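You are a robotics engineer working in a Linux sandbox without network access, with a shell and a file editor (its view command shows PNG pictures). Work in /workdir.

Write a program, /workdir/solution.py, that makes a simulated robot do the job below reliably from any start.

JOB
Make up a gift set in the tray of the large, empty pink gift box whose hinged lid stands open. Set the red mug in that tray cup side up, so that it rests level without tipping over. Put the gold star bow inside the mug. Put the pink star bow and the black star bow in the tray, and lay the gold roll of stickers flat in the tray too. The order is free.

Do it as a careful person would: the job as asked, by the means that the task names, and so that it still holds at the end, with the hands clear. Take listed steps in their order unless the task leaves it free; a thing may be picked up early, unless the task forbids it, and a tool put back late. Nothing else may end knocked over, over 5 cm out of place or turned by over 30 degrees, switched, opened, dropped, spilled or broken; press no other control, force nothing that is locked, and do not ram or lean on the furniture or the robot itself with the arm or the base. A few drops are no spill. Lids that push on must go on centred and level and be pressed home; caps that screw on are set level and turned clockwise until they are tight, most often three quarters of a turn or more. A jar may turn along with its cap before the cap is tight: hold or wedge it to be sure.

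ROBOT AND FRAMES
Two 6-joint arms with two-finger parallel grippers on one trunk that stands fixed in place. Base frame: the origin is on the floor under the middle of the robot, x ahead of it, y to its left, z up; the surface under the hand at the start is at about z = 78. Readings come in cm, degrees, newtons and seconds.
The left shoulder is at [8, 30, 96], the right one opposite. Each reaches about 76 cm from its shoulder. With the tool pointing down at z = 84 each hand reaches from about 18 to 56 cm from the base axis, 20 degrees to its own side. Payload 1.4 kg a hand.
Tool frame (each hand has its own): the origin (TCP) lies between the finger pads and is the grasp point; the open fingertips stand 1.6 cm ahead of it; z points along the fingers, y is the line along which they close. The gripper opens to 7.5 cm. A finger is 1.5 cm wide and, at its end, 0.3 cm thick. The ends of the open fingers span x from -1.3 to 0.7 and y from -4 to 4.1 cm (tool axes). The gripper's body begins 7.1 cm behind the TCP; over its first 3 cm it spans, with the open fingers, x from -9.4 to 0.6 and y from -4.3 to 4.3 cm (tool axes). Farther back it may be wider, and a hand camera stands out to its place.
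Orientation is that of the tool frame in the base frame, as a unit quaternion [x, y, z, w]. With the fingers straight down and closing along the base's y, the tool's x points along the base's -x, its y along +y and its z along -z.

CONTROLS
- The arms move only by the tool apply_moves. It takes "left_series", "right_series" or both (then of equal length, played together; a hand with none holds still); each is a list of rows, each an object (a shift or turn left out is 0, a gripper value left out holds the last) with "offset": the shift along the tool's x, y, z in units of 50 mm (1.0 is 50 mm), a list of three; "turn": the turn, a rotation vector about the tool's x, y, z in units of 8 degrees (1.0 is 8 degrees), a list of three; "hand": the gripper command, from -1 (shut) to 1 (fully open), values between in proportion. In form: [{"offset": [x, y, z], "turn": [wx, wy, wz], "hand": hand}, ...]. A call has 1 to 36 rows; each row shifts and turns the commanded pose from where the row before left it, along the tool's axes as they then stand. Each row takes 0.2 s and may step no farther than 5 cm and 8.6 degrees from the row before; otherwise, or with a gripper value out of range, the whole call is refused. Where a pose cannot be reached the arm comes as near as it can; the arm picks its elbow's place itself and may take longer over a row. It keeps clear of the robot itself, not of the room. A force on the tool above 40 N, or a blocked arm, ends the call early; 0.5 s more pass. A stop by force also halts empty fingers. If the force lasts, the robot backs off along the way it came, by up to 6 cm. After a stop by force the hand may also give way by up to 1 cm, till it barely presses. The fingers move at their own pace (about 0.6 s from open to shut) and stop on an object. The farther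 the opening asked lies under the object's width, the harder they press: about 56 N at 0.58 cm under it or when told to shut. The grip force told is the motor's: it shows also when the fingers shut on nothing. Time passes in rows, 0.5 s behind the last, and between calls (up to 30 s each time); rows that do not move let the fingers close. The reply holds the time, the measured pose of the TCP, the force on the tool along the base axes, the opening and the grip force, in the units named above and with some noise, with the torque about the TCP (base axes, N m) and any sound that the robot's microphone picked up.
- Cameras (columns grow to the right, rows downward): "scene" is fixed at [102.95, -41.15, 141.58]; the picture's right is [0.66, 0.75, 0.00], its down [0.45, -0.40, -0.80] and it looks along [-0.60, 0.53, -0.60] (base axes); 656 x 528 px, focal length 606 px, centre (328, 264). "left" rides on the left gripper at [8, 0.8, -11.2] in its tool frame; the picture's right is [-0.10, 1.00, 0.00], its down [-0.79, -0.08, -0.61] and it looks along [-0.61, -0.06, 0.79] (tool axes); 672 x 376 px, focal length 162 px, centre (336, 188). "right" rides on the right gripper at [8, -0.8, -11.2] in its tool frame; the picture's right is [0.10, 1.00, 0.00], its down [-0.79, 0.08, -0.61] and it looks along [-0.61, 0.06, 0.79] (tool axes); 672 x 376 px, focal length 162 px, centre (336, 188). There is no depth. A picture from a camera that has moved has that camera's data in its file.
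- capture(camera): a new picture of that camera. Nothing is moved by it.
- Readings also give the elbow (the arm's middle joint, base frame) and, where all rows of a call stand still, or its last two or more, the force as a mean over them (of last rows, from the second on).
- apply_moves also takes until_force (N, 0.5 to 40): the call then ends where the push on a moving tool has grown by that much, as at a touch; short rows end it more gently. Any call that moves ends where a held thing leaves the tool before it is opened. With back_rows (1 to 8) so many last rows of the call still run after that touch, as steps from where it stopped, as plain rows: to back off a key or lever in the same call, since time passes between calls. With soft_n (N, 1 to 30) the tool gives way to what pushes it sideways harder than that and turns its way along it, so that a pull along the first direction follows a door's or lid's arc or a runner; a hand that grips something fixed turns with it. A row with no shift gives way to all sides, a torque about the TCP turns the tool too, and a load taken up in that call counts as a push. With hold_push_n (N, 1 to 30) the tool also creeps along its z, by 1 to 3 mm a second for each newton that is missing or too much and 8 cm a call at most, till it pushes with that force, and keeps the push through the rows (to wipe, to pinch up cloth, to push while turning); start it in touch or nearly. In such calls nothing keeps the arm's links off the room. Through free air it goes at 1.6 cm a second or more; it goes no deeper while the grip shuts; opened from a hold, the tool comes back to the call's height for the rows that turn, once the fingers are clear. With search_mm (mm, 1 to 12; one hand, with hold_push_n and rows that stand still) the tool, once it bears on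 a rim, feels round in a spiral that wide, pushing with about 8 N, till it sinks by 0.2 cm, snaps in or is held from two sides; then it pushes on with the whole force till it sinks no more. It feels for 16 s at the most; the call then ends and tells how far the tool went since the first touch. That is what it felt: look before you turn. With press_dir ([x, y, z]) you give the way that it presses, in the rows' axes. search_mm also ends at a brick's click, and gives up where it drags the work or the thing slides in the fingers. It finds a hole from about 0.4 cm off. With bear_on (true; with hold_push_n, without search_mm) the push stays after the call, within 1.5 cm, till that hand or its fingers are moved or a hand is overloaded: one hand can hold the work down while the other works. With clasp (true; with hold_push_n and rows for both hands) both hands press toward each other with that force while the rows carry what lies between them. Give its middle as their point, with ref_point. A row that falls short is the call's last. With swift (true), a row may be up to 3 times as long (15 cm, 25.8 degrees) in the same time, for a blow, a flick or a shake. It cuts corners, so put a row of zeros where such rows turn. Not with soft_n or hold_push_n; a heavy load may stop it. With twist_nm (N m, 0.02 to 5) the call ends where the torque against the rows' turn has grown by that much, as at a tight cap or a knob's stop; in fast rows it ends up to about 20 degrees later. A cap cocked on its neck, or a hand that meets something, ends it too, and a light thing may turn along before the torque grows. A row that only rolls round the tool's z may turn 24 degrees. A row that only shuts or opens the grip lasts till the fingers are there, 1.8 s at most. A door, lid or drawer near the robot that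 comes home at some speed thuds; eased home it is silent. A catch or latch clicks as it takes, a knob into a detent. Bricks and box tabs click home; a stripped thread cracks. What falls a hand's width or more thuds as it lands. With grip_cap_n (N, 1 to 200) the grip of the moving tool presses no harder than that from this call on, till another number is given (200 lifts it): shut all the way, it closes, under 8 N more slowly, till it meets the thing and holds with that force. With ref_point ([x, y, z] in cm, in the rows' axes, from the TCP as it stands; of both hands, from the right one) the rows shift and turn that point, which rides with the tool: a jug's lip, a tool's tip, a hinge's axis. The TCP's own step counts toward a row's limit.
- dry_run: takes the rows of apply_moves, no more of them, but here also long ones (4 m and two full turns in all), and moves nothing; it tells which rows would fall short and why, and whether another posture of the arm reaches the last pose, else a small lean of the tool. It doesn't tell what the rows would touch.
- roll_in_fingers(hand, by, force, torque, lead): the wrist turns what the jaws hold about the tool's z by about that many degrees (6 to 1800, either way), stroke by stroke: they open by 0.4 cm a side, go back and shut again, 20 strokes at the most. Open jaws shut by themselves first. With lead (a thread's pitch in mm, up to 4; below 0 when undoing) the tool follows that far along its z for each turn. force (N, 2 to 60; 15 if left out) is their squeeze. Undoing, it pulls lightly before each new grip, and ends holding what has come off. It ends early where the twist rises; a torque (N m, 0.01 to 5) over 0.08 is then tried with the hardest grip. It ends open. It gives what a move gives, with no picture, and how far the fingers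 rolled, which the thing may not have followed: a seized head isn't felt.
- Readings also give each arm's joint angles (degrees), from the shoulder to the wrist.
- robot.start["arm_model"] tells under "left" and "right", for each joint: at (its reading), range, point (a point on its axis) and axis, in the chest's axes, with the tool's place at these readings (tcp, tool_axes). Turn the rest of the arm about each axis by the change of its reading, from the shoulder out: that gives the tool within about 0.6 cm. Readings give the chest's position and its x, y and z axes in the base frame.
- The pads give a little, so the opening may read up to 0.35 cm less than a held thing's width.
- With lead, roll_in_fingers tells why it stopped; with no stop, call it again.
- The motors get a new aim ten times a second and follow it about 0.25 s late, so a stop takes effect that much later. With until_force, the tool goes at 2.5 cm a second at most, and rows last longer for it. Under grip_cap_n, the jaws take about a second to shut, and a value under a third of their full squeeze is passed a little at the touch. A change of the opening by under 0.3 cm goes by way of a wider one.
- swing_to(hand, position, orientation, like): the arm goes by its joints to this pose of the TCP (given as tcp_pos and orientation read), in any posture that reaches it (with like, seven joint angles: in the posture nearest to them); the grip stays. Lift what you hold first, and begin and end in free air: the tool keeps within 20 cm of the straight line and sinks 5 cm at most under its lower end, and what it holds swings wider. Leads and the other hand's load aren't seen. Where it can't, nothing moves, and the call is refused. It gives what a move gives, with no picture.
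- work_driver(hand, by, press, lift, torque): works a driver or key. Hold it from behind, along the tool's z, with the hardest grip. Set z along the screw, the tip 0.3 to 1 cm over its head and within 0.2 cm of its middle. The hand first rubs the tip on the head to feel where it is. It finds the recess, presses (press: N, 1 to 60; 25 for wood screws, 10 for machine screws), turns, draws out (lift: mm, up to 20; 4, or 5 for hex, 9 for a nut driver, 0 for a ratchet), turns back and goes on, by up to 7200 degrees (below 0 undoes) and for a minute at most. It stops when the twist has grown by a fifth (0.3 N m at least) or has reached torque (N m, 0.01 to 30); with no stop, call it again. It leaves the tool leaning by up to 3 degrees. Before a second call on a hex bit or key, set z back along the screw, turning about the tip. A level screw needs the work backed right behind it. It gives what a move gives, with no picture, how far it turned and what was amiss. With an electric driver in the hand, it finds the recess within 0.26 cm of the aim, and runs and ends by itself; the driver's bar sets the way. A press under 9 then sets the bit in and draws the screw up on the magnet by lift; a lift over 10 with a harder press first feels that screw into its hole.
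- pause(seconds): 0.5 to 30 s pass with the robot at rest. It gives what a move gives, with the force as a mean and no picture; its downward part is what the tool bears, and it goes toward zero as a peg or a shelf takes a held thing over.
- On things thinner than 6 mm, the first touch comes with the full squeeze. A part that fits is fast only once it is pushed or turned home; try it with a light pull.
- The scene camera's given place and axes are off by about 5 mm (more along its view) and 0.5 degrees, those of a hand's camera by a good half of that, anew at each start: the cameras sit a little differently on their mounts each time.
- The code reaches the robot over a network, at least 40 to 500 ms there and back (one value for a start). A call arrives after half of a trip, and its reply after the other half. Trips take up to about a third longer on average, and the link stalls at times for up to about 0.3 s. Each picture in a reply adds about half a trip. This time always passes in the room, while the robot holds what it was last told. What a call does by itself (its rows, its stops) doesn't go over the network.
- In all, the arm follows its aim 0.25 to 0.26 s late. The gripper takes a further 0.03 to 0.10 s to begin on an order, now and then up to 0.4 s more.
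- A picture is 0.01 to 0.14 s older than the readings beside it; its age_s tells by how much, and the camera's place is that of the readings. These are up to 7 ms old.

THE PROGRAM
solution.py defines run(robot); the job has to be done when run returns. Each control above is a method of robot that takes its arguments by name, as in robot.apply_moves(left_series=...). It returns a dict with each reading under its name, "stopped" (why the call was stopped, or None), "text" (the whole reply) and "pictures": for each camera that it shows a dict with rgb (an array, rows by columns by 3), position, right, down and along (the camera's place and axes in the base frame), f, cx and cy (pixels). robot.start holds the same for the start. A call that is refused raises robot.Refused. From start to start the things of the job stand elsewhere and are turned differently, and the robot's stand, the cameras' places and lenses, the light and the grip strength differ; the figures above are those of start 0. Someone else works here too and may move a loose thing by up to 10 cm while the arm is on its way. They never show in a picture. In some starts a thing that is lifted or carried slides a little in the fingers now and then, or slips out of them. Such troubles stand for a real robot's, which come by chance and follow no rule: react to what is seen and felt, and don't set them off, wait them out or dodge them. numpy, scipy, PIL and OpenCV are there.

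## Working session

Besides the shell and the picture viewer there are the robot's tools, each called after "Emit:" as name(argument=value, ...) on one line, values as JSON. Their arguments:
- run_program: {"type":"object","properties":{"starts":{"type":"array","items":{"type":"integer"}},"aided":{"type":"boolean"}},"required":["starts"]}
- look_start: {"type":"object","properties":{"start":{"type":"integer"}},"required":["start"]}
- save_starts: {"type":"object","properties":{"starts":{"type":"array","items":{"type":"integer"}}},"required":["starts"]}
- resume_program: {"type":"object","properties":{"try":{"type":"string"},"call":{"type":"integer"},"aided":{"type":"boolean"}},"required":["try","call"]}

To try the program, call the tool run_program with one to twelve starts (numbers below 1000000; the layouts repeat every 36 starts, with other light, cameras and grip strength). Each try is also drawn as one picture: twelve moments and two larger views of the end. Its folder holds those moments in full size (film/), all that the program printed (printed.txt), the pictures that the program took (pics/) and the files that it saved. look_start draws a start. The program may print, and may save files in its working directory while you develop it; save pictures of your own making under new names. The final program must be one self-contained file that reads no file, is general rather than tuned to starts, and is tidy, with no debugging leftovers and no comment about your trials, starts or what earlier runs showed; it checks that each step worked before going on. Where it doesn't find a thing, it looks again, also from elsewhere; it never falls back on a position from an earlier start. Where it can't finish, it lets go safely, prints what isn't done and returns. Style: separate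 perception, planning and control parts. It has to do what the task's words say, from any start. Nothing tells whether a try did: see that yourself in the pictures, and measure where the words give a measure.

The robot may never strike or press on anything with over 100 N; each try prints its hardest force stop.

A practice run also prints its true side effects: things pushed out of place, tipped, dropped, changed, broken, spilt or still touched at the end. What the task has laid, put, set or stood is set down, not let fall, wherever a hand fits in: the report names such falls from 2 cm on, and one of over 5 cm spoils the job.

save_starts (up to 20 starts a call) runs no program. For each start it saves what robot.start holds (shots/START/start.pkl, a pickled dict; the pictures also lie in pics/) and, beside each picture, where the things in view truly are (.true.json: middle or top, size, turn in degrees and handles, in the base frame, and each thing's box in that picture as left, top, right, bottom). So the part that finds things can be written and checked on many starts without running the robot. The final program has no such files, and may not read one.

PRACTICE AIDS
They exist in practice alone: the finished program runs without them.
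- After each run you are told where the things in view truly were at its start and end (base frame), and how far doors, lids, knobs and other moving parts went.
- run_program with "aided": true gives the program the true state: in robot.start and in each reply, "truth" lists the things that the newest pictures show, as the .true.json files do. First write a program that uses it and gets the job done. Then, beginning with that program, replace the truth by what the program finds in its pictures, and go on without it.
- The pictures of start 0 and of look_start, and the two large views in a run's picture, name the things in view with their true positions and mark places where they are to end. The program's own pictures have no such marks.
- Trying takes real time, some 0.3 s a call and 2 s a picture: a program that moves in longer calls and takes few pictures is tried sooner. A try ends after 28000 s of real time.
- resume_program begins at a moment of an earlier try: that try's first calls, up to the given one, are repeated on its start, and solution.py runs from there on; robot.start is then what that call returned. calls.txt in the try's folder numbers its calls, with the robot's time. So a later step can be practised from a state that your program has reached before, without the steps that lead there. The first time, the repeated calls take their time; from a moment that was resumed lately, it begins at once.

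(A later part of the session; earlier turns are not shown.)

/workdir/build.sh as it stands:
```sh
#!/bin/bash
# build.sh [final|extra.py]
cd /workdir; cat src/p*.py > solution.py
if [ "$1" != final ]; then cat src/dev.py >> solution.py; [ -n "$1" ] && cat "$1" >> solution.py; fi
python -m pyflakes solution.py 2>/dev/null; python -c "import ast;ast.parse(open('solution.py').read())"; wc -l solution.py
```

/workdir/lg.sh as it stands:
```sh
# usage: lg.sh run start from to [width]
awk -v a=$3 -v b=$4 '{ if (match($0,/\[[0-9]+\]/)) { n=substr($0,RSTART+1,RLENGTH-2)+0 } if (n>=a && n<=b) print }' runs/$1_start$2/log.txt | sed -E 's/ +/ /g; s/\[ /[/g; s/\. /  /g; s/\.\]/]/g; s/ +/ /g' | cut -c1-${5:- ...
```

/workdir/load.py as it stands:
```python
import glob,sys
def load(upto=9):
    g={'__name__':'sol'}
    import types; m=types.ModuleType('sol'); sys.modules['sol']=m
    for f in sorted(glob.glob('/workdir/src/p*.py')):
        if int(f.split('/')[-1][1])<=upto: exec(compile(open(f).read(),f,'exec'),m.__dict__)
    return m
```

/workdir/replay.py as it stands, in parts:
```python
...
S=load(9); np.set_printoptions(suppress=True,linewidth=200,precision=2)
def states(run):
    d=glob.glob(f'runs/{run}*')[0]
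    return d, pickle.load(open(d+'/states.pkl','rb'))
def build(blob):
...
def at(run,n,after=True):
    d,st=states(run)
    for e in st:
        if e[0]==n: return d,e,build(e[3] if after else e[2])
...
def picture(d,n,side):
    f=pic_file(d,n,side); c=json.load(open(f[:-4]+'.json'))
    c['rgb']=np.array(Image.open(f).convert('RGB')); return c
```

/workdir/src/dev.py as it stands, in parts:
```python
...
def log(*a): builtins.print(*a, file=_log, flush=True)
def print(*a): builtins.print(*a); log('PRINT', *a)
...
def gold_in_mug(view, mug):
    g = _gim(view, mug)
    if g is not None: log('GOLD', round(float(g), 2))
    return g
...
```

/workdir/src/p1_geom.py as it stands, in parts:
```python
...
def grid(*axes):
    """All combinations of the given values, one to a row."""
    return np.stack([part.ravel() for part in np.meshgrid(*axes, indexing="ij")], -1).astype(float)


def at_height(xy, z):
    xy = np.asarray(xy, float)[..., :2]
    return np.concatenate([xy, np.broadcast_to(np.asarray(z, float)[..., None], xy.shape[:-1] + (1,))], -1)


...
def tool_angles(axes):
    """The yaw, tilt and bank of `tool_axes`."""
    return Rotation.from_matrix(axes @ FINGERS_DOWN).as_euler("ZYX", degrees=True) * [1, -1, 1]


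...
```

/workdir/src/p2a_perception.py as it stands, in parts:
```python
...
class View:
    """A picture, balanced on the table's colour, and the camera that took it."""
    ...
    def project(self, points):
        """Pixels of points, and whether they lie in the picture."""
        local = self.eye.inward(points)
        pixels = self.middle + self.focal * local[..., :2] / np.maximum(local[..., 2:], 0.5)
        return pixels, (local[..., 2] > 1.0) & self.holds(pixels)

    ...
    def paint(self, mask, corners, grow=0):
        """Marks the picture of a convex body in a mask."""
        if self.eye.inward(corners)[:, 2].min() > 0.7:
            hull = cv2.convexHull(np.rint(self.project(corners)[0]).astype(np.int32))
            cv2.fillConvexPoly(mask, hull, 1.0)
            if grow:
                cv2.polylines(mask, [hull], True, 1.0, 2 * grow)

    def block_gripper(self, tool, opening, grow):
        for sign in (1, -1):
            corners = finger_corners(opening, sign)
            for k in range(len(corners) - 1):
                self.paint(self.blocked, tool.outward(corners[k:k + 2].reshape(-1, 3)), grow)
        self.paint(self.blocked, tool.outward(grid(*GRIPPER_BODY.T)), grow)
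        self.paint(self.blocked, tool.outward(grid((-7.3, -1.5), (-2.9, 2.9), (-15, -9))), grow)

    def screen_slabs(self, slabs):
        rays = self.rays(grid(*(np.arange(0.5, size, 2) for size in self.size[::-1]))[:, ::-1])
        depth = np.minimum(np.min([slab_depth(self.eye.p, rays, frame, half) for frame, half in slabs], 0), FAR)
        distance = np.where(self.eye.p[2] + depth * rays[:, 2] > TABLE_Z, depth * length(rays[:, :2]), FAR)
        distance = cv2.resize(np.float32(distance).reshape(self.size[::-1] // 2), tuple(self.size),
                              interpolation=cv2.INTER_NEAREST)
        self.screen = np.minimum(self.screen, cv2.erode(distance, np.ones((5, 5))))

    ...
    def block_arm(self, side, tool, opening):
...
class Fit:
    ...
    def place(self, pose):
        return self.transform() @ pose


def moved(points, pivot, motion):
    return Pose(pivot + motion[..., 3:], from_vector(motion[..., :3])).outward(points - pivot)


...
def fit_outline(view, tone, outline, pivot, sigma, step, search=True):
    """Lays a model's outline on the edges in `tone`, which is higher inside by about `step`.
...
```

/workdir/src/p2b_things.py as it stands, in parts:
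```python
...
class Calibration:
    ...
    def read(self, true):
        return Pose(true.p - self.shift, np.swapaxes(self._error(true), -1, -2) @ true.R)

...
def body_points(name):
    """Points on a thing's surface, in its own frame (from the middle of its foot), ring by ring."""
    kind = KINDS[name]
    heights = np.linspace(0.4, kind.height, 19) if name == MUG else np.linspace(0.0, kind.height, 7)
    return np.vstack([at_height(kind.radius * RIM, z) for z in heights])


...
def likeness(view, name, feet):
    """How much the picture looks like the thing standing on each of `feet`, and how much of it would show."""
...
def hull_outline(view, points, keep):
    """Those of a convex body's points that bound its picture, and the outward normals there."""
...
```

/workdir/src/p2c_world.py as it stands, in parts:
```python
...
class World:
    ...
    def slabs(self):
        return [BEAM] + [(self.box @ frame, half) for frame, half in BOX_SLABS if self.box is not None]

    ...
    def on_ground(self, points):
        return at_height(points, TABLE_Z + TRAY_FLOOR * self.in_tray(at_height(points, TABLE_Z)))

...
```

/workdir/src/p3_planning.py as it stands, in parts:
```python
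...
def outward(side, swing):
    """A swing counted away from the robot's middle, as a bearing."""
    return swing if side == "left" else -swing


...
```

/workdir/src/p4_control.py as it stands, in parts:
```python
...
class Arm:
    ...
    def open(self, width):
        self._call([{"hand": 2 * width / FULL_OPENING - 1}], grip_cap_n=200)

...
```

```bash
cd /workdir && ls runs | tail -8; grep -nE "^(PICK|SET|PRINT|SEARCH|INSPECT|RECOVER|GOLD|LOOK_INTO)" runs/009_start0/log.txt | cut -c1-170 | head -70
```

```text
007_start0
008_start0
009_start0
009_start1
009_start3
010_start0
010_start3
011_start3
8:PICK gold star bow left [21. 25.  0.] rim 0 -> red mug [58.41 21.9  87.5 ] cost 0.5
23:SET red mug [58.41 21.9  87.5 ]
40:LOOK_INTO_MUG [] set()
45:PICK gold roll of stickers right [16. 40.  0.] rim 0 -> tray [68.25 -6.8  78.3 ] cost 1.4
64:SET tray [68.25 -6.8  78.3 ]
85:PICK pink star bow right [60. 30. -0.] rim 0 -> tray [ 68.6  -18.95  78.3 ] cost 1.0
107:SET tray [ 68.6  -18.95  78.3 ]
125:PICK black star bow right [68. 35.  0.] rim 0 -> tray [ 64.37 -13.09  79.6 ] cost 4.9
144:SET tray [ 64.37 -13.09  79.6 ]
160:PICK red mug left [-9. 55.  0.] rim -1 -> tray [66.31  2.61 78.3 ] cost 1.7
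182:SET tray [66.31  2.61 78.3 ]
193:PRINT Setback: the red mug met something on its way down
194:RECOVER ['red mug'] set()
196:SET table None
218:PICK red mug left [-62.  55.   0.] rim -1 -> tray [66.31  2.61 78.3 ] cost 1.6
233:PRINT Setback: the fingers met something over the red mug
234:RECOVER [] set()
237:PICK red mug left [-22.  55.  -0.] rim 1 -> tray [66.26  1.17 78.3 ] cost 2.5
267:SET tray [66.26  1.17 78.3 ]
279:PRINT Setback: the place for the red mug keeps changing
280:RECOVER ['red mug'] set()
281:SET table None
307:PICK red mug left [-49.  60.  -0.] rim -1 -> tray [69.31  2.5  78.3 ] cost 4.9
318:PRINT Setback: the fingers met something over the red mug
319:RECOVER [] set()
324:PICK red mug right [98. 70. -0.] rim 1 -> tray [ 77.7  -15.03  78.3 ] cost 5.2
337:PRINT Setback: the fingers met something over the red mug
338:RECOVER [] set()
342:PICK red mug right [58. 55.  0.] rim 1 -> tray [66.26  1.17 78.3 ] cost 2.3
365:SET tray [66.26  1.17 78.3 ]
378:PRINT Setback: the red mug met something on its way down
379:RECOVER ['red mug'] set()
381:SET table None
410:PICK red mug left [-59.  55.  -0.] rim -1 -> tray [66.31  2.61 78.3 ] cost 1.7
436:SET tray [66.31  2.61 78.3 ]
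448:PRINT Setback: the place for the red mug keeps changing
449:RECOVER ['red mug'] set()
450:SET table None
478:PICK red mug left [23. 55.  0.] rim -1 -> tray [66.31  2.61 78.3 ] cost 1.7
499:SET tray [66.31  2.61 78.3 ]
511:PRINT Setback: the place for the red mug keeps changing
512:RECOVER ['red mug'] set()
513:SET table None
533:PICK red mug left [-102.   55.    0.] rim -1 -> tray [66.31  2.61 78.3 ] cost 2.1
557:SET tray [66.31  2.61 78.3 ]
574:PRINT Setback: the red mug met something on its way down
575:RECOVER ['red mug'] set()
577:SET table None
599:PICK red mug left [24. 55.  0.] rim -1 -> tray [66.31  2.61 78.3 ] cost 1.6
613:PRINT Setback: the fingers met something over the red mug
614:RECOVER [] set()
618:PICK red mug left [64. 55.  0.] rim -1 -> tray [66.31  2.61 78.3 ] cost 2.2
632:PRINT Setback: the fingers met something over the red mug
633:RECOVER [] set()
637:PICK red mug left [-37.  60.   0.] rim -1 -> tray [66.26  1.17 78.3 ] cost 5.0
648:PRINT Setback: the fingers met something over the red mug
649:RECOVER [] set()
652:PICK red mug left [114.  50.   0.] rim -1 -> tray [64.86  4.1  78.3 ] cost 5.5
676:SET tray [64.86  4.1  78.3 ]
688:PRINT Setback: no place for the red mug
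689:RECOVER ['red mug'] set()
690:SET table None
702:PRINT Setback: the place for the red mug keeps changing
713:SEARCH ['black star bow'] set()
723:GOLD 0.83
760:PICK red mug right [103.  60.   0.] rim 1 -> tray [67.76  1.12 78.3 ] cost 4.3
777:PRINT Setback: the fingers met something over the red mug
778:RECOVER ['black star bow'] set()
783:PICK red mug left [-101.   60.    0.] rim 1 -> tray [69.26  1.07 78.3 ] cost 4.5
806:SET tray [69.26  1.07 78.3 ]
```

```bash
cd /workdir && grep -E "^LOOK" runs/009_start0/log.txt | sed -E 's/twist.*\|/|/; s/ +/ /g' | awk '{has=index($0,"black")>0; if (has!=prev) print; prev=has}' | cut -c1-200; echo; ./lg.sh 009 0 160 185 200 | grep -E "LOOK|truth" | head -20
```

```text
LOOK [0] scene None | red mu[58.4 21.9] gold r[ 49.5 -17.7] pink s[33. 17.] black [31.2 27. ] h4
LOOK_INTO_MUG [] set()
LOOK [27] left True | red mu[58.6 21.6] gold r[ 49.5 -17.7] pink s[32.9 16.9] black [30.7 27.3] h3
LOOK [112] right True | red mu[58.6 21.6] gold r[68.4 -7. ] pink s[ 68. -19.1] h2
LOOK [120] right True | red mu[58.6 21.6] gold r[68.5 -6.9] pink s[ 68.3 -19. ] black [ 63.9 -13.2] h2
LOOK [518] scene None | gold r[68.6 -7.6] pink s[ 68.3 -19. ] red mu[28.3 12.4] h21
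LOOK [647] right False | gold r[68.6 -7.6] pink s[ 67.8 -20.2] black [21.9 50.8] h3
LOOK [657] scene None | gold r[68.6 -7.6] pink s[ 67.8 -20.2] red mu[33. 26.8] h3
bash: ./lg.sh: Permission denied
```

```bash
cd /workdir && chmod +x lg.sh && ./build.sh final >/dev/null && cat > t_a.py <<'E'
from replay import *
import cv2
d,e,(W,A,g)=at('009_start0',518,after=False)
pic=picture(d,518,'scene')
v=S.View(pic)
for side,a in A.items(): v.block_arm(side,a.pose,a.opening)
v.screen_slabs(W.slabs())
print({k:p.p for k,p in W.things.items()})
k=W.things[S.BLACK_BOW].p
print(S.likeness(v,S.BLACK_BOW,k[None]))
feet=k+S.at_height(S.grid(np.arange(-2,2.1,1),np.arange(-2,2.1,1)),0)
print(S.likeness(v,S.BLACK_BOW,feet)[0].reshape(5,5))
im=pic['rgb'].copy(); px=v.project(k)[0].astype(int)
m=(np.dstack([v.member[S.BLACK_BOW]]*3)*255).astype(np.uint8)
r=60
a=np.hstack([x[px[1]-r:px[1]+r,px[0]-r:px[0]+r] for x in (im,m)])
a=cv2.resize(a,None,fx=4,fy=4,interpolation=cv2.INTER_CUBIC)
Image.fromarray(a).save('v/a.png')
E
python t_a.py
```

```text
{'gold roll of stickers': array([68.65, -7.58, 77.82]), 'pink star bow': array([ 68.28, -19.03,  78.3 ]), 'black star bow': array([12.93, 50.15, 78.  ]), 'red mug': array([28.33, 12.37, 78.  ])}
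(array([-0.19]), array([0.96]))
[[-0.13 -0.19 -0.13 -0.06 -0.15]
 [-0.17 -0.19 -0.15 -0.2  -0.26]
 [-0.09 -0.16 -0.19 -0.17 -0.13]
 [-0.05 -0.17 -0.16 -0.06 -0.01]
 [ 0.   -0.21 -0.15 -0.03 -0.  ]]
```

View /workdir/v/a.png

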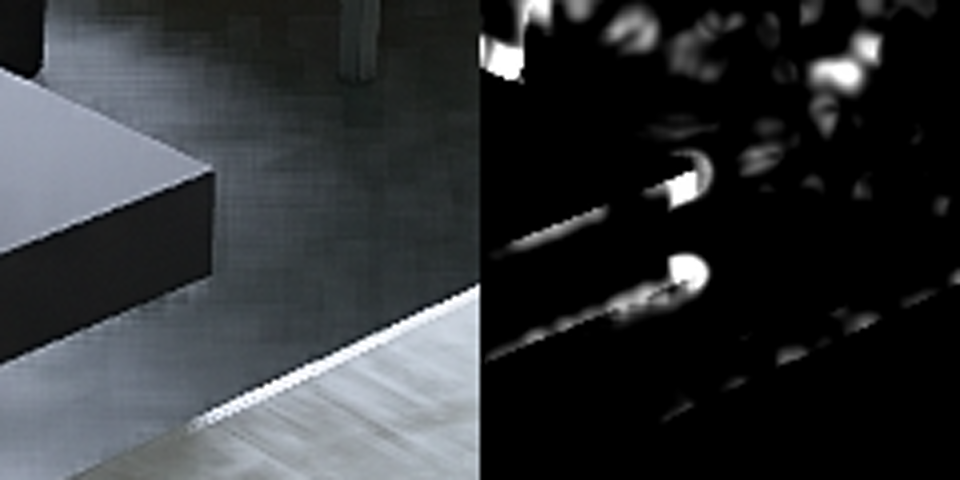

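```bash
cd /workdir && cat > jumps.py <<'E'
import sys,re,numpy as np
prev={}
for line in open(f'runs/{sys.argv[1]}/log.txt'):
    if line.startswith(('PICK','SET')): last=line.split()[0]
    if not line.startswith('LOOK ['): continue
    head=' '.join(line.split()[:4])
    cur={m[0].strip():np.array([float(x) for x in m[1].split()]) for m in re.findall(r'(red mu|gold r|gold s|pink s|black )\[([^\]]*)\]',line.split('|')[1])}
    for k in set(cur)|set(prev):
        if k not in prev: print(head,'NEW',k,cur[k])
        elif k not in cur:
            if 'grip' not in line: print(head,'LOST',k,prev[k])
        elif np.linalg.norm(cur[k]-prev[k])>float(sys.argv[2]): print(head,'JUMP',k,prev[k],cur[k])
    prev=cur
E
python jumps.py 009_start0 2.0 | grep -v "red mu" | head -30; echo; python jumps.py 009_start1 2.0 | grep -v "red mu" | head -50
```

```text
LOOK [0] scene None NEW gold r [ 49.5 -17.7]
LOOK [0] scene None NEW black [31.2 27. ]
LOOK [0] scene None NEW pink s [33. 17.]
LOOK [0] left True NEW gold s [40.1 43.1]
LOOK [60] right True NEW gold r [68.4 -7. ]
LOOK [93] right True NEW pink s [ 67.9 -19.1]
LOOK [120] right True NEW black [ 63.9 -13.2]
LOOK [496] left False JUMP black [ 63.5 -13. ] [12.9 50.1]
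LOOK [518] scene None LOST black [12.9 50.1]
LOOK [647] right False NEW black [21.9 50.8]
LOOK [649] right False JUMP black [21.9 50.8] [21.9 53.9]
LOOK [657] scene None LOST black [21.9 53.9]

LOOK [0] scene None NEW black [25.3 20.6]
LOOK [0] scene None NEW gold s [51.   8.3]
LOOK [0] scene None NEW pink s [38.1 17.6]
LOOK [0] scene None NEW gold r [ 33.1 -32.4]
LOOK [61] right True NEW gold r [ 63.7 -19.9]
LOOK [65] right False JUMP black [24.8 21.7] [23.7 23.4]
LOOK [69] scene None JUMP black [23.6 23.7] [25.3 20.8]
LOOK [72] right False JUMP black [25.3 20.8] [23.9 23.6]
LOOK [98] right True NEW pink s [ 72.6 -29.5]
LOOK [99] scene None JUMP black [23.9 23.4] [25.1 20.8]
LOOK [102] right False JUMP black [25.1 20.8] [23.5 23.4]
LOOK [103] scene None JUMP black [23.5 23.4] [25.1 20.6]
LOOK [106] right False JUMP black [25.1 20.6] [24.2 23.6]
LOOK [112] right False JUMP black [23.7 23.7] [25.4 18.1]
LOOK [114] scene None JUMP black [25.4 18.1] [26.9 13.8]
LOOK [117] right False JUMP black [26.9 13.8] [25.9 16.4]
LOOK [118] scene None JUMP black [25.9 16.4] [26.9 13.8]
LOOK [149] right True NEW black [ 61.9 -28.8]
LOOK [209] right True NEW pink s [ 72.5 -29.3]
LOOK [218] right True NEW gold s [77.2 17.3]
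LOOK [218] right True NEW pink s [ 72.9 -29.5]
LOOK [235] scene None LOST gold s [77.2 17.3]
LOOK [262] right True LOST black [ 61.9 -28.8]
LOOK [262] right True NEW gold r [ 63.7 -19.9]
LOOK [289] right True NEW black [16.9 33.5]
```

```bash
cd /workdir && cat > t_held.py <<'E'
from replay import *
import sys
for run in sys.argv[1:]:
    d,st=states(run); first=None; cnt=0
    for e in st:
        n,side,b,a,T=e
        W,A,g=build(b)
        if W.held!=S.MUG or g is None: first=None; continue
        if side=='scene': continue
        if first is None: first=g
        cnt+=1
        if cnt%3: continue
        W2,A2,g2=build(a); arm=A2[side]; 
        v=S.View(picture(d,n,side)); v.eye=arm.pose@arm.calibration.mount; v.block_gripper(arm.pose,arm.opening,2)
        pose=arm.pose@first
        own=S.body_points(S.MUG); pts=pose.outward(own); col=own[:,2]<9.5-1.4
        out=f"{n} tilt {S.tool_angles(arm.pose.R)[1]:.0f}"
        for piv,sig in ((pose.p,(4,4,.01,.7,.7,.5)),(arm.pose.p,(4,4,.01,.3,.3,.3))):
            def outline(m):
                bd,nn=S.hull_outline(v,S.moved(pts,piv,m),col); return pts[bd],nn
            f=S.fit_outline(v,v.tone[S.MUG],outline,piv,sig,0.5)
            p=f.place(pose)
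            out+=f" | sh {f.share:.2f} n{f.count} rot {f.motion[:2].round(1)} foot {(p.p-pose.p).round(1)} t {np.degrees(np.arccos(p.R[2,2])):.1f}"
        t=[t for t in T if t['name']=='mug']
        print(out,'| nominal',f"{np.degrees(np.arccos(pose.R[2,2])):.1f}",'true',t and t[0].get('tilt'))
E
python t_held.py 009_start0 009_start1 009_start3 2>&1 | cut -c1-200 | head -50
```

```text
146 tilt 49 | sh 0.88 n65 rot [-4.9 -4.4] foot [-0.2 -0.2 -0.2] t 1.0 | sh 0.86 n64 rot [-4.8 -3.8] foot [-0.2 -0.2 -0.2] t 1.2 | nominal 7.2 true 5
154 tilt 49 | sh 1.00 n83 rot [-5.8 -2.6] foot [-0.3 -0.1 -0.2] t 3.6 | sh 1.00 n74 rot [-5.5 -2.3] foot [-0.3 -0.1 -0.2] t 3.5 | nominal 7.8 true 5
208 tilt 46 | sh 1.00 n87 rot [-1.7 -7.5] foot [0.2 0.3 0. ] t 3.0 | sh 1.00 n78 rot [-1.2 -6.9] foot [ 0.2  0.3 -0. ] t 3.7 | nominal 10.7 true 8
213 tilt 47 | sh 1.00 n87 rot [-3.8 -5.6] foot [0.2 0.2 0. ] t 2.5 | sh 1.00 n74 rot [-3.4 -5.3] foot [0.2 0.2 0. ] t 2.9 | nominal 9.2 true 6
276 tilt 51 | sh 0.93 n67 rot [ 5.9 -4.8] foot [-0.1  0.4 -0.1] t 3.2 | sh 0.93 n67 rot [ 5.7 -4.5] foot [-0.1  0.4 -0.2] t 3.1 | nominal 6.6 true 5
286 tilt 48 | sh 0.91 n80 rot [  4.8 -13.1] foot [ 1.3  0.7 -0.3] t 7.7 | sh 0.91 n80 rot [  4.8 -12.9] foot [ 1.3  0.7 -0.3] t 7.6 | nominal 10.0 true 7
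331 tilt 49 | sh 1.00 n72 rot [-4.3 -4.6] foot [-0.3 -0.2 -0.1] t 2.8 | sh 1.00 n72 rot [-4.1 -4.2] foot [-0.3 -0.2 -0.1] t 3.0 | nominal 7.4 true 7
336 tilt 49 | sh 1.00 n72 rot [-4.3 -4.5] foot [-0.3 -0.2 -0.1] t 2.9 | sh 1.00 n72 rot [-4.2 -4.1] foot [-0.3 -0.2 -0.1] t 3.0 | nominal 7.1 true 6
342 tilt 47 | sh 1.00 n72 rot [ 2.1 -5.3] foot [ 0.1 -0.4 -0.1] t 4.4 | sh 1.00 n72 rot [ 1.9 -5.1] foot [ 0.1 -0.4 -0.1] t 4.7 | nominal 9.3 true 8
378 tilt 47 | sh 1.00 n74 rot [-8.1 -3.5] foot [ 0.1 -0.6 -0.4] t 3.0 | sh 1.00 n84 rot [-8.  -3.5] foot [ 0.1 -0.6 -0.4] t 3.0 | nominal 9.8 true 7
383 tilt 46 | sh 1.00 n74 rot [-8.2 -0.3] foot [-0.1 -0.5 -0.3] t 2.9 | sh 1.00 n74 rot [-8.  -0.1] foot [-0.1 -0.5 -0.4] t 3.1 | nominal 10.6 true 7
417 tilt 48 | sh 1.00 n75 rot [-4.1 -3.7] foot [-0.3 -0.2 -0.2] t 3.2 | sh 1.00 n75 rot [-3.9 -3.2] foot [-0.3 -0.2 -0.3] t 3.7 | nominal 7.9 true 6
428 tilt 50 | sh 1.00 n75 rot [-4.3 -4.5] foot [-0.2 -0.2 -0.3] t 1.3 | sh 1.00 n75 rot [-4.1 -4. ] foot [-0.2 -0.2 -0.3] t 1.0 | nominal 4.9 true 4
496 tilt 48 | sh 1.00 n87 rot [6.2 3.2] foot [0.3 0.1 0.1] t 5.6 | sh 1.00 n87 rot [5.8 2.8] foot [0.3 0.1 0.1] t 5.0 | nominal 1.4 true 2
502 tilt 40 | sh 1.00 n87 rot [-5.  -5.2] foot [-0.2 -0.3 -0.1] t 3.4 | sh 1.00 n87 rot [-4.6 -3.8] foot [-0.2 -0.3 -0.1] t 4.9 | nominal 10.3 true 8
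507 tilt 39 | sh 0.99 n86 rot [-6.7 -3.3] foot [-0.3 -0.1  0.1] t 3.3 | sh 0.98 n85 rot [-6.4 -3. ] foot [-0.3 -0.1  0.1] t 3.8 | nominal 10.7 true 8
587 tilt 44 | sh 0.92 n68 rot [ -2.1 -15.8] foot [ 2.1 -0.2 -1. ] t 3.4 | sh 0.93 n69 rot [ -1.8 -15.6] foot [ 2.1 -0.2 -1. ] t 3.7 | nominal 19.3 true 7
592 tilt 43 | sh 0.93 n69 rot [-13.7  -7.3] foot [ 1.  -1.8 -1. ] t 5.1 | sh 0.92 n68 rot [-13.7  -7.3] foot [ 1.  -1.8 -1. ] t 5.1 | nominal 20.5 true 8
643 tilt 49 | sh 0.95 n70 rot [ 4.5 -7.4] foot [ 0.4  0.3 -0.3] t 4.6 | sh 0.95 n70 rot [ 4.4 -7.2] foot [ 0.4  0.3 -0.3] t 4.5 | nominal 8.2 true 5
649 tilt 43 | sh 0.90 n80 rot [ 6.4 -5.9] foot [ 0.3  0.4 -0.3] t 3.5 | sh 0.90 n80 rot [ 6.2 -5.7] foot [ 0.3  0.4 -0.3] t 3.8 | nominal 12.3 true 10
683 tilt 38 | sh 0.98 n85 rot [-13.1  -7.3] foot [ 0.6 -1.4 -0.5] t 3.5 | sh 0.98 n85 rot [-12.9  -7.1] foot [ 0.6 -1.4 -0.5] t 3.8 | nominal 18.5 true 8
716 tilt 53 | sh 1.00 n87 rot [ 6.7 -3.3] foot [ 0.4  0.2 -0.2] t 4.5 | sh 1.00 n87 rot [ 6.4 -3.3] foot [ 0.4  0.2 -0.2] t 4.3 | nominal 3.1 true 1
171 tilt 53 | sh 0.87 n77 rot [ -4.3 -12.3] foot [ 1.4  0.  -0.4] t 2.6 | sh 0.87 n77 rot [ -4.1 -12.1] foot [ 1.4  0.  -0.4] t 2.7 | nominal 13.7 true 4
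176 tilt 50 | sh 0.87 n77 rot [-13.4  -3.3] foot [ 0.8 -1.2 -0.5] t 4.3 | sh 0.85 n76 rot [-13.   -3.3] foot [ 0.8 -1.2 -0.5] t 4.6 | nominal 16.7 true 7
205 tilt 41 | sh 0.91 n79 rot [ 4.1 -3.9] foot [ 0.1  0.  -0. ] t 1.4 | sh 0.91 n79 rot [ 3.8 -3.7] foot [ 0.1  0.  -0. ] t 1.4 | nominal 5.2 true 4
211 tilt 34 | sh 0.91 n79 rot [ 1.8 -4.4] foot [ 0.1 -0.  -0.1] t 6.9 | sh 0.91 n79 rot [ 1.6 -4.2] foot [ 0.1 -0.  -0.1] t 7.2 | nominal 11.6 true 4
222 tilt 40 | sh 0.87 n76 rot [-2.7 -5.2] foot [-0.1 -0.1  0.1] t 0.6 | sh 0.87 n76 rot [-2.6 -4.8] foot [-0.1 -0.1  0.1] t 0.6 | nominal 5.9 true 5
149 tilt 51 | sh 0.68 n59 rot [-9.1  1.5] foot [ 0.2 -0.4  0.2] t 4.7 | sh 0.63 n55 rot [-7.   1.3] foot [ 0.2 -0.5 -0.1] t 5.8 | nominal 12.0 true 9
201 tilt 58 | sh 1.00 n74 rot [-0.2 -5.4] foot [ 0.  -0.1 -0.6] t 3.1 | sh 1.00 n74 rot [-0.3 -5.1] foot [ 0.  -0.1 -0.7] t 3.3 | nominal 8.0 true 7
210 tilt 65 | sh 1.00 n74 rot [ 0.1 -6. ] foot [ 0.2 -0.1 -0.6] t 4.9 | sh 1.00 n74 rot [ 0.  -5.7] foot [ 0.2 -0.1 -0.6] t 4.6 | nominal 1.8 true 1
241 tilt 53 | sh 1.00 n88 rot [10.4 -5.2] foot [ 0.6  0.9 -0.1] t 8.8 | sh 1.00 n88 rot [10.1 -5.2] foot [ 0.6  0.9 -0.1] t 8.5 | nominal 2.8 true 5
246 tilt 40 | sh 1.00 n88 rot [  0.2 -12.3] foot [ 1.2 -0.1 -0.4] t 4.9 | sh 1.00 n88 rot [  0.1 -12.1] foot [ 1.2 -0.1 -0.4] t 4.9 | nominal 15.3 true 7
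252 tilt 42 | sh 1.00 n72 rot [10.2 -6.4] foot [ 0.7  0.9 -0.3] t 4.0 | sh 1.00 n72 rot [ 9.9 -6.3] foot [ 0.7  0.9 -0.3] t 4.1 | nominal 14.3 true 7
469 tilt 55 | sh 0.95 n70 rot [-6.3 -7.9] foot [ 0.7 -1.  -0.5] t 4.8 | sh 0.95 n70 rot [-6.2 -7.8] foot [ 0.7 -1.  -0.5] t 4.8 | nominal 14.4 true 9
474 tilt 54 | sh 0.95 n70 rot [-7.9 -6.6] foot [ 0.5 -1.1 -0.4] t 4.8 | sh 0.95 n70 rot [-7.9 -6.6] foot [ 0.5 -1.1 -0.5] t 4.9 | nominal 15.1 true 9
519 tilt 60 | sh 0.96 n70 rot [ 6.5 -8.7] foot [ 0.1  0.5 -0.1] t 7.1 | sh 0.96 n70 rot [ 6.3 -8.4] foot [ 0.1  0.5 -0.1] t 6.8 | nominal 4.7 true 3
525 tilt 50 | sh 0.21 n15 rot [ 0.5 -5.8] foot [-0.2  0.3  0. ] t 7.7 | sh 0.21 n15 rot [-0.5 -1.1] foot [-0.6  0.2  0.2] t 12.4 | nominal 13.4 true 7
```

```bash
cd /workdir && cat > t_a.py <<'E'
from replay import *
import cv2
ims=[]
for run,ns in (('009_start0',None),('009_start1',None),('009_start3',None)):
    d,st=states(run)
    L=open(d+'/log.txt').read().split('LOOK_INTO_MUG')[1]
    n=int(L.split('LOOK [')[1].split(']')[0])
    d,e,(W,A,g)=at(run,n); side=e[1]; arm=A[side]
    pic=picture(d,n,side); v=S.View(pic); v.eye=arm.pose@arm.calibration.mount; v.block_gripper(arm.pose,arm.opening,2)
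    m=W.things[S.MUG]
    print(run,n,side,v.eye.p,m.p,S.gold_in_mug(v,m),S.likeness(v,S.MUG,m.p[None]))
    px=v.project(m.p+5*S.UP)[0].astype(int); r=70
    im=cv2.copyMakeBorder(pic['rgb'],r,r,r,r,0)[px[1]:px[1]+2*r,px[0]:px[0]+2*r]
    ims.append(cv2.resize(im,None,fx=2.5,fy=2.5,interpolation=cv2.INTER_CUBIC))
Image.fromarray(np.hstack(ims)).save('v/a.png')
E
python t_a.py
```

```text
009_start0 27 left [ 52.34  22.88 103.72] [58.62 21.62 77.77] 0.94574463 (array([-0.]), array([1.]))
009_start1 35 left [ 51.44  16.52 103.75] [66.57 11.75 78.08] None (array([0.66]), array([1.]))
009_start3 39 right [ 30.34 -16.35  93.87] [76.05 14.31 78.  ] None (array([0.8]), array([1.]))
```

View /workdir/v/a.png

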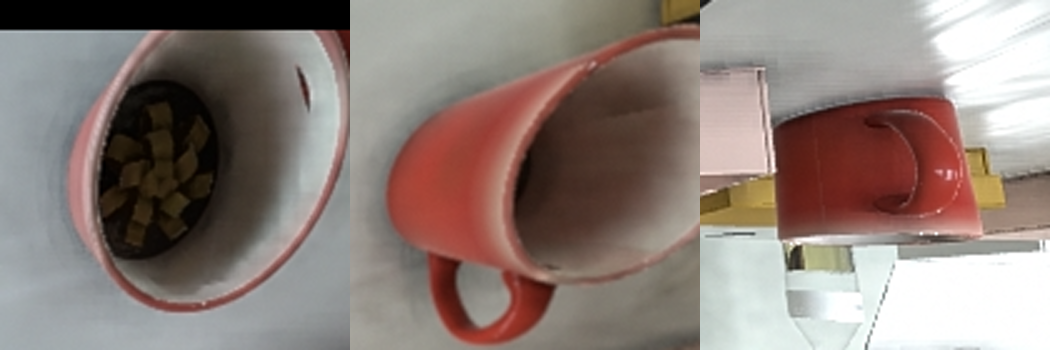

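```bash
cd /workdir && cat > crop.py <<'E'
from replay import *
import cv2,sys
def view_at(run,n,after=False):
    d,e,(W,A,g)=at(run,n,after=after); side=e[1]
    W2,A2,g2=build(e[3])
    pic=picture(d,n,side); v=S.View(pic)
    if side=='scene':
        for s,a in A.items(): v.block_arm(s,a.pose,a.opening)
    else:
        arm=A2[side]; v.eye=arm.pose@arm.calibration.mount; v.block_gripper(arm.pose,arm.opening,2)
        if g2 is not None: v.paint(v.blocked,(arm.pose@g2).outward(S.body_points(W.held)),6)
    return pic,v,W,e
if __name__=='__main__':
    ims=[]
    for spec in sys.argv[1:]:
        run,n,name,x,y=spec.split(','); name={'g':S.GOLD_BOW,'b':S.BLACK_BOW,'p':S.PINK_BOW,'m':S.MUG,'r':S.ROLL}[name]
        pic,v,W,e=view_at(run,int(n)); v.screen_slabs(W.slabs())
        k=W.on_ground(np.array([float(x),float(y),0]))
        feet=k+S.at_height(S.grid(np.arange(-2,2.1,1),np.arange(-2,2.1,1)),0)
        print(spec,'eye',v.eye.p,S.likeness(v,name,k[None]),S.likeness(v,name,feet)[0].max())
        px=v.project(k)[0].astype(int); r=50
        m=(np.dstack([v.member[name],v.member[name],np.maximum(v.member[name],v.blocked*.6)])*255).astype(np.uint8)
        im=np.vstack([cv2.copyMakeBorder(x,r,r,r,r,0)[px[1]:px[1]+2*r,px[0]:px[0]+2*r] for x in (pic['rgb'],m)])
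        ims.append(cv2.resize(im,None,fx=2.5,fy=2.5,interpolation=cv2.INTER_CUBIC))
    Image.fromarray(np.hstack(ims)).save('v/a.png')
E
python crop.py 009_start1,218,g,77.2,17.3 009_start1,262,b,61.9,-28.8 009_start1,289,b,16.9,33.5 009_start0,496,b,12.9,50.1 009_start0,647,b,21.9,50.8
```

```text
009_start1,218,g,77.2,17.3 eye [ 52.41 -20.09  95.32] (array([0.71]), array([0.56])) 0.7145524509251119
009_start1,262,b,61.9,-28.8 eye [ 40.   -22.12 107.11] (array([0.26]), array([1.])) 0.29087988700434947
009_start1,289,b,16.9,33.5 eye [ 19.59 -13.16 108.29] (array([0.52]), array([0.5])) 0.5233873396503682
009_start0,496,b,12.9,50.1 eye [42.12 29.38 91.41] (array([0.84]), array([0.56])) 0.8444298804200516
009_start0,647,b,21.9,50.8 eye [23.64  9.34 93.21] (array([0.65]), array([1.])) 0.647591057199019
```

View /workdir/v/a.png

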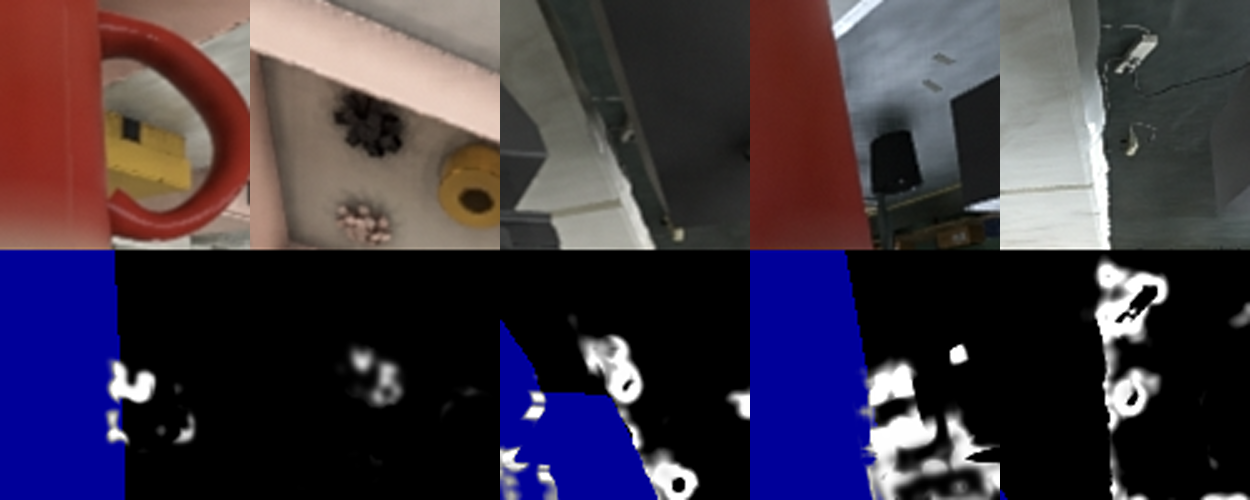

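```bash
cd /workdir && python - <<'E'
import pickle
st=pickle.load(open('runs/009_start1/states.pkl','rb'))
print(len(st))
for e in (st[0],st[20]):
    for t in e[4]: print(t)
    print()
E
```

```text
133
{'name': 'mug', 'centre': [65.4, 11.2, 82.7], 'size': [11.6, 7.8, 9.5], 'yaw': -117.0, 'tilt': 0, 'foot_top_z': [78.0, 87.5], 'handles': [[63.0, 6.4, 83.5]]}
{'name': 'pink large magnetic gift box tray', 'top': [67.0, -19.0, 78.2], 'size': [33.5, 24.2], 'yaw': -92.0}
{'name': 'star bow', 'centre': [50.7, 9.7, 78.9], 'size': [5.2, 5.2, 1.9], 'yaw': 58.0, 'tilt': 0, 'foot_top_z': [78.0, 79.9]}
{'name': 'star bow', 'centre': [37.8, 19.3, 78.9], 'size': [5.2, 5.2, 1.9], 'yaw': -153.0, 'tilt': 0, 'foot_top_z': [78.0, 79.9]}
{'name': 'star bow', 'centre': [24.3, 23.2, 78.9], 'size': [5.2, 5.2, 1.9], 'yaw': 90.0, 'tilt': 0, 'foot_top_z': [78.0, 79.9]}
{'name': 'seal sticker roll', 'centre': [32.5, -31.3, 79.5], 'size': [6.4, 6.4, 3.0], 'yaw': 163.0, 'tilt': 0, 'foot_top_z': [78.0, 81.0]}
{'name': 'cord offcut', 'centre': [36.9, -37.0, 78.2], 'corners': [[30.9, -39.7, 78.2], [43.2, -36.2, 78.2], [43.2, -36.2, 78.2], [30.9, -39.7, 78.2]], 'top_z': 78.2}
{'name': 'black rag', 'centre': [37.4, -13.0, 78.2], 'corners': [[45.0, -22.4, 78.2], [48.5, -8.1, 78.1], [30.0, -3.4, 78.1], [25.9, -17.7, 78.1]], 'top_z': 79.3}
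{'name': 'ribbon spool', 'centre': [58.0, 49.0, 79.4], 'size': [9.0, 9.0, 2.8], 'yaw': -164.0, 'tilt': 0, 'foot_top_z': [78.0, 80.8]}
{'name': 'large magnetic gift box', 'centre': [67.0, -19.0, 81.5], 'size': [34.5, 25.2, 7.0], 'yaw': -92.0, 'tilt': 0, 'foot_top_z': [78.0, 85.0]}
{'name': 'sliding gift box', 'centre': [56.0, 65.0, 80.2], 'size': [10.0, 12.0, 4.5], 'yaw': -180.0, 'tilt': 0, 'foot_top_z': [78.0, 82.5]}
{'name': 'gold magnetic gift box ribbon tab', 'centre': [75.8, 15.0, 79.3], 'moves': 'turns', 'axis': [0.0, 1.0, 0.0], 'pivot': [75.8, 15.0, 80.4], 'now': 0.0, 'shut_open': [-150.0, 150.0]}
{'name': 'pink sliding gift box ribbon tab', 'centre': [78.4, 39.0, 80.3], 'moves': 'turns', 'axis': [0.0, 1.0, 0.0], 'pivot': [78.4, 39.0, 81.8], 'now': -0.0, 'shut_open': [-150.0, 150.0]}
{'name': 'gold magnetic gift box lid', 'centre': [80.8, 15.0, 82.9], 'handles': [[75.7, 11.0, 80.6]], 'moves': 'turns', 'axis': [0.0, 1.0, 0.0], 'pivot': [88.0, 15.0, 83.0], 'now': -0.0, 'shut_open': [0.0, 125.0]}
{'name': 'pink magnetic gift box ribbon tab', 'centre': [68.3, 63.0, 79.6], 'moves': 'turns', 'axis': [0.0, 1.0, 0.0], 'pivot': [68.3, 63.0, 80.9], 'now': 0.0, 'shut_open': [-150.0, 150.0]}

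{'name': 'mug', 'centre': [65.4, 11.2, 82.7], 'size': [11.6, 7.8, 9.5], 'yaw': -117.0, 'tilt': 0, 'foot_top_z': [78.0, 87.5], 'handles': [[63.0, 6.4, 83.5]]}
{'name': 'pink large magnetic gift box tray', 'top': [67.0, -19.0, 78.2], 'size': [33.5, 24.2], 'yaw': -92.0}
{'name': 'star bow', 'centre': [69.0, -27.8, 90.9], 'size': [5.2, 5.2, 1.9], 'yaw': 130.0, 'tilt': 11, 'foot_top_z': [89.3, 92.5]}
{'name': 'star bow', 'centre': [24.3, 23.2, 78.9], 'size': [5.2, 5.2, 1.9], 'yaw': 90.0, 'tilt': 0, 'foot_top_z': [78.0, 79.9]}
{'name': 'seal sticker roll', 'centre': [63.0, -18.9, 79.8], 'size': [6.4, 6.4, 3.0], 'yaw': 178.0, 'tilt': 0, 'foot_top_z': [78.3, 81.3]}
{'name': 'large magnetic gift box', 'centre': [67.0, -19.0, 81.5], 'size': [34.5, 25.2, 7.0], 'yaw': -92.0, 'tilt': 0, 'foot_top_z': [78.0, 85.0]}
{'name': 'pink large magnetic gift box lid', 'centre': [87.7, -19.7, 96.8], 'handles': [[91.1, -28.5, 107.8]], 'moves': 'turns', 'axis': [0.03, 1.0, 0.0], 'pivot': [79.6, -19.4, 85.0], 'now': 125.0, 'shut_open': [0.0, 125.0]}
{'name': 'pink large magnetic gift box ribbon tab', 'centre': [91.3, -19.8, 106.4], 'moves': 'turns', 'axis': [0.03, 1.0, 0.0], 'pivot': [91.3, -19.8, 107.9], 'now': -124.6, 'shut_open': [-150.0, 150.0]}
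{'name': 'sliding gift box', 'centre': [56.0, 65.0, 80.2], 'size': [10.0, 12.0, 4.5], 'yaw': -180.0, 'tilt': 0, 'foot_top_z': [78.0, 82.5]}
{'name': 'ribbon spool', 'centre': [58.0, 49.0, 79.4], 'size': [9.0, 9.0, 2.8], 'yaw': -164.0, 'tilt': 0, 'foot_top_z': [78.0, 80.8]}
{'name': 'cord offcut', 'centre': [36.9, -37.0, 78.2], 'corners': [[30.9, -39.7, 78.2], [43.2, -36.2, 78.2], [43.2, -36.2, 78.2], [30.9, -39.7, 78.2]], 'top_z': 78.2}
{'name': 'black rag', 'centre': [37.4, -13.0, 78.2], 'corners': [[45.0, -22.4, 78.2], [48.5, -8.1, 78.1], [30.0, -3.4, 78.1], [25.9, -17.7, 78.1]], 'top_z': 79.3}
{'name': 'smoothing block', 'centre': [56.0, 82.0, 79.1], 'size': [10.0, 4.0, 2.2], 'yaw': -100.0, 'tilt': 0, 'foot_top_z': [78.0, 80.2]}
```

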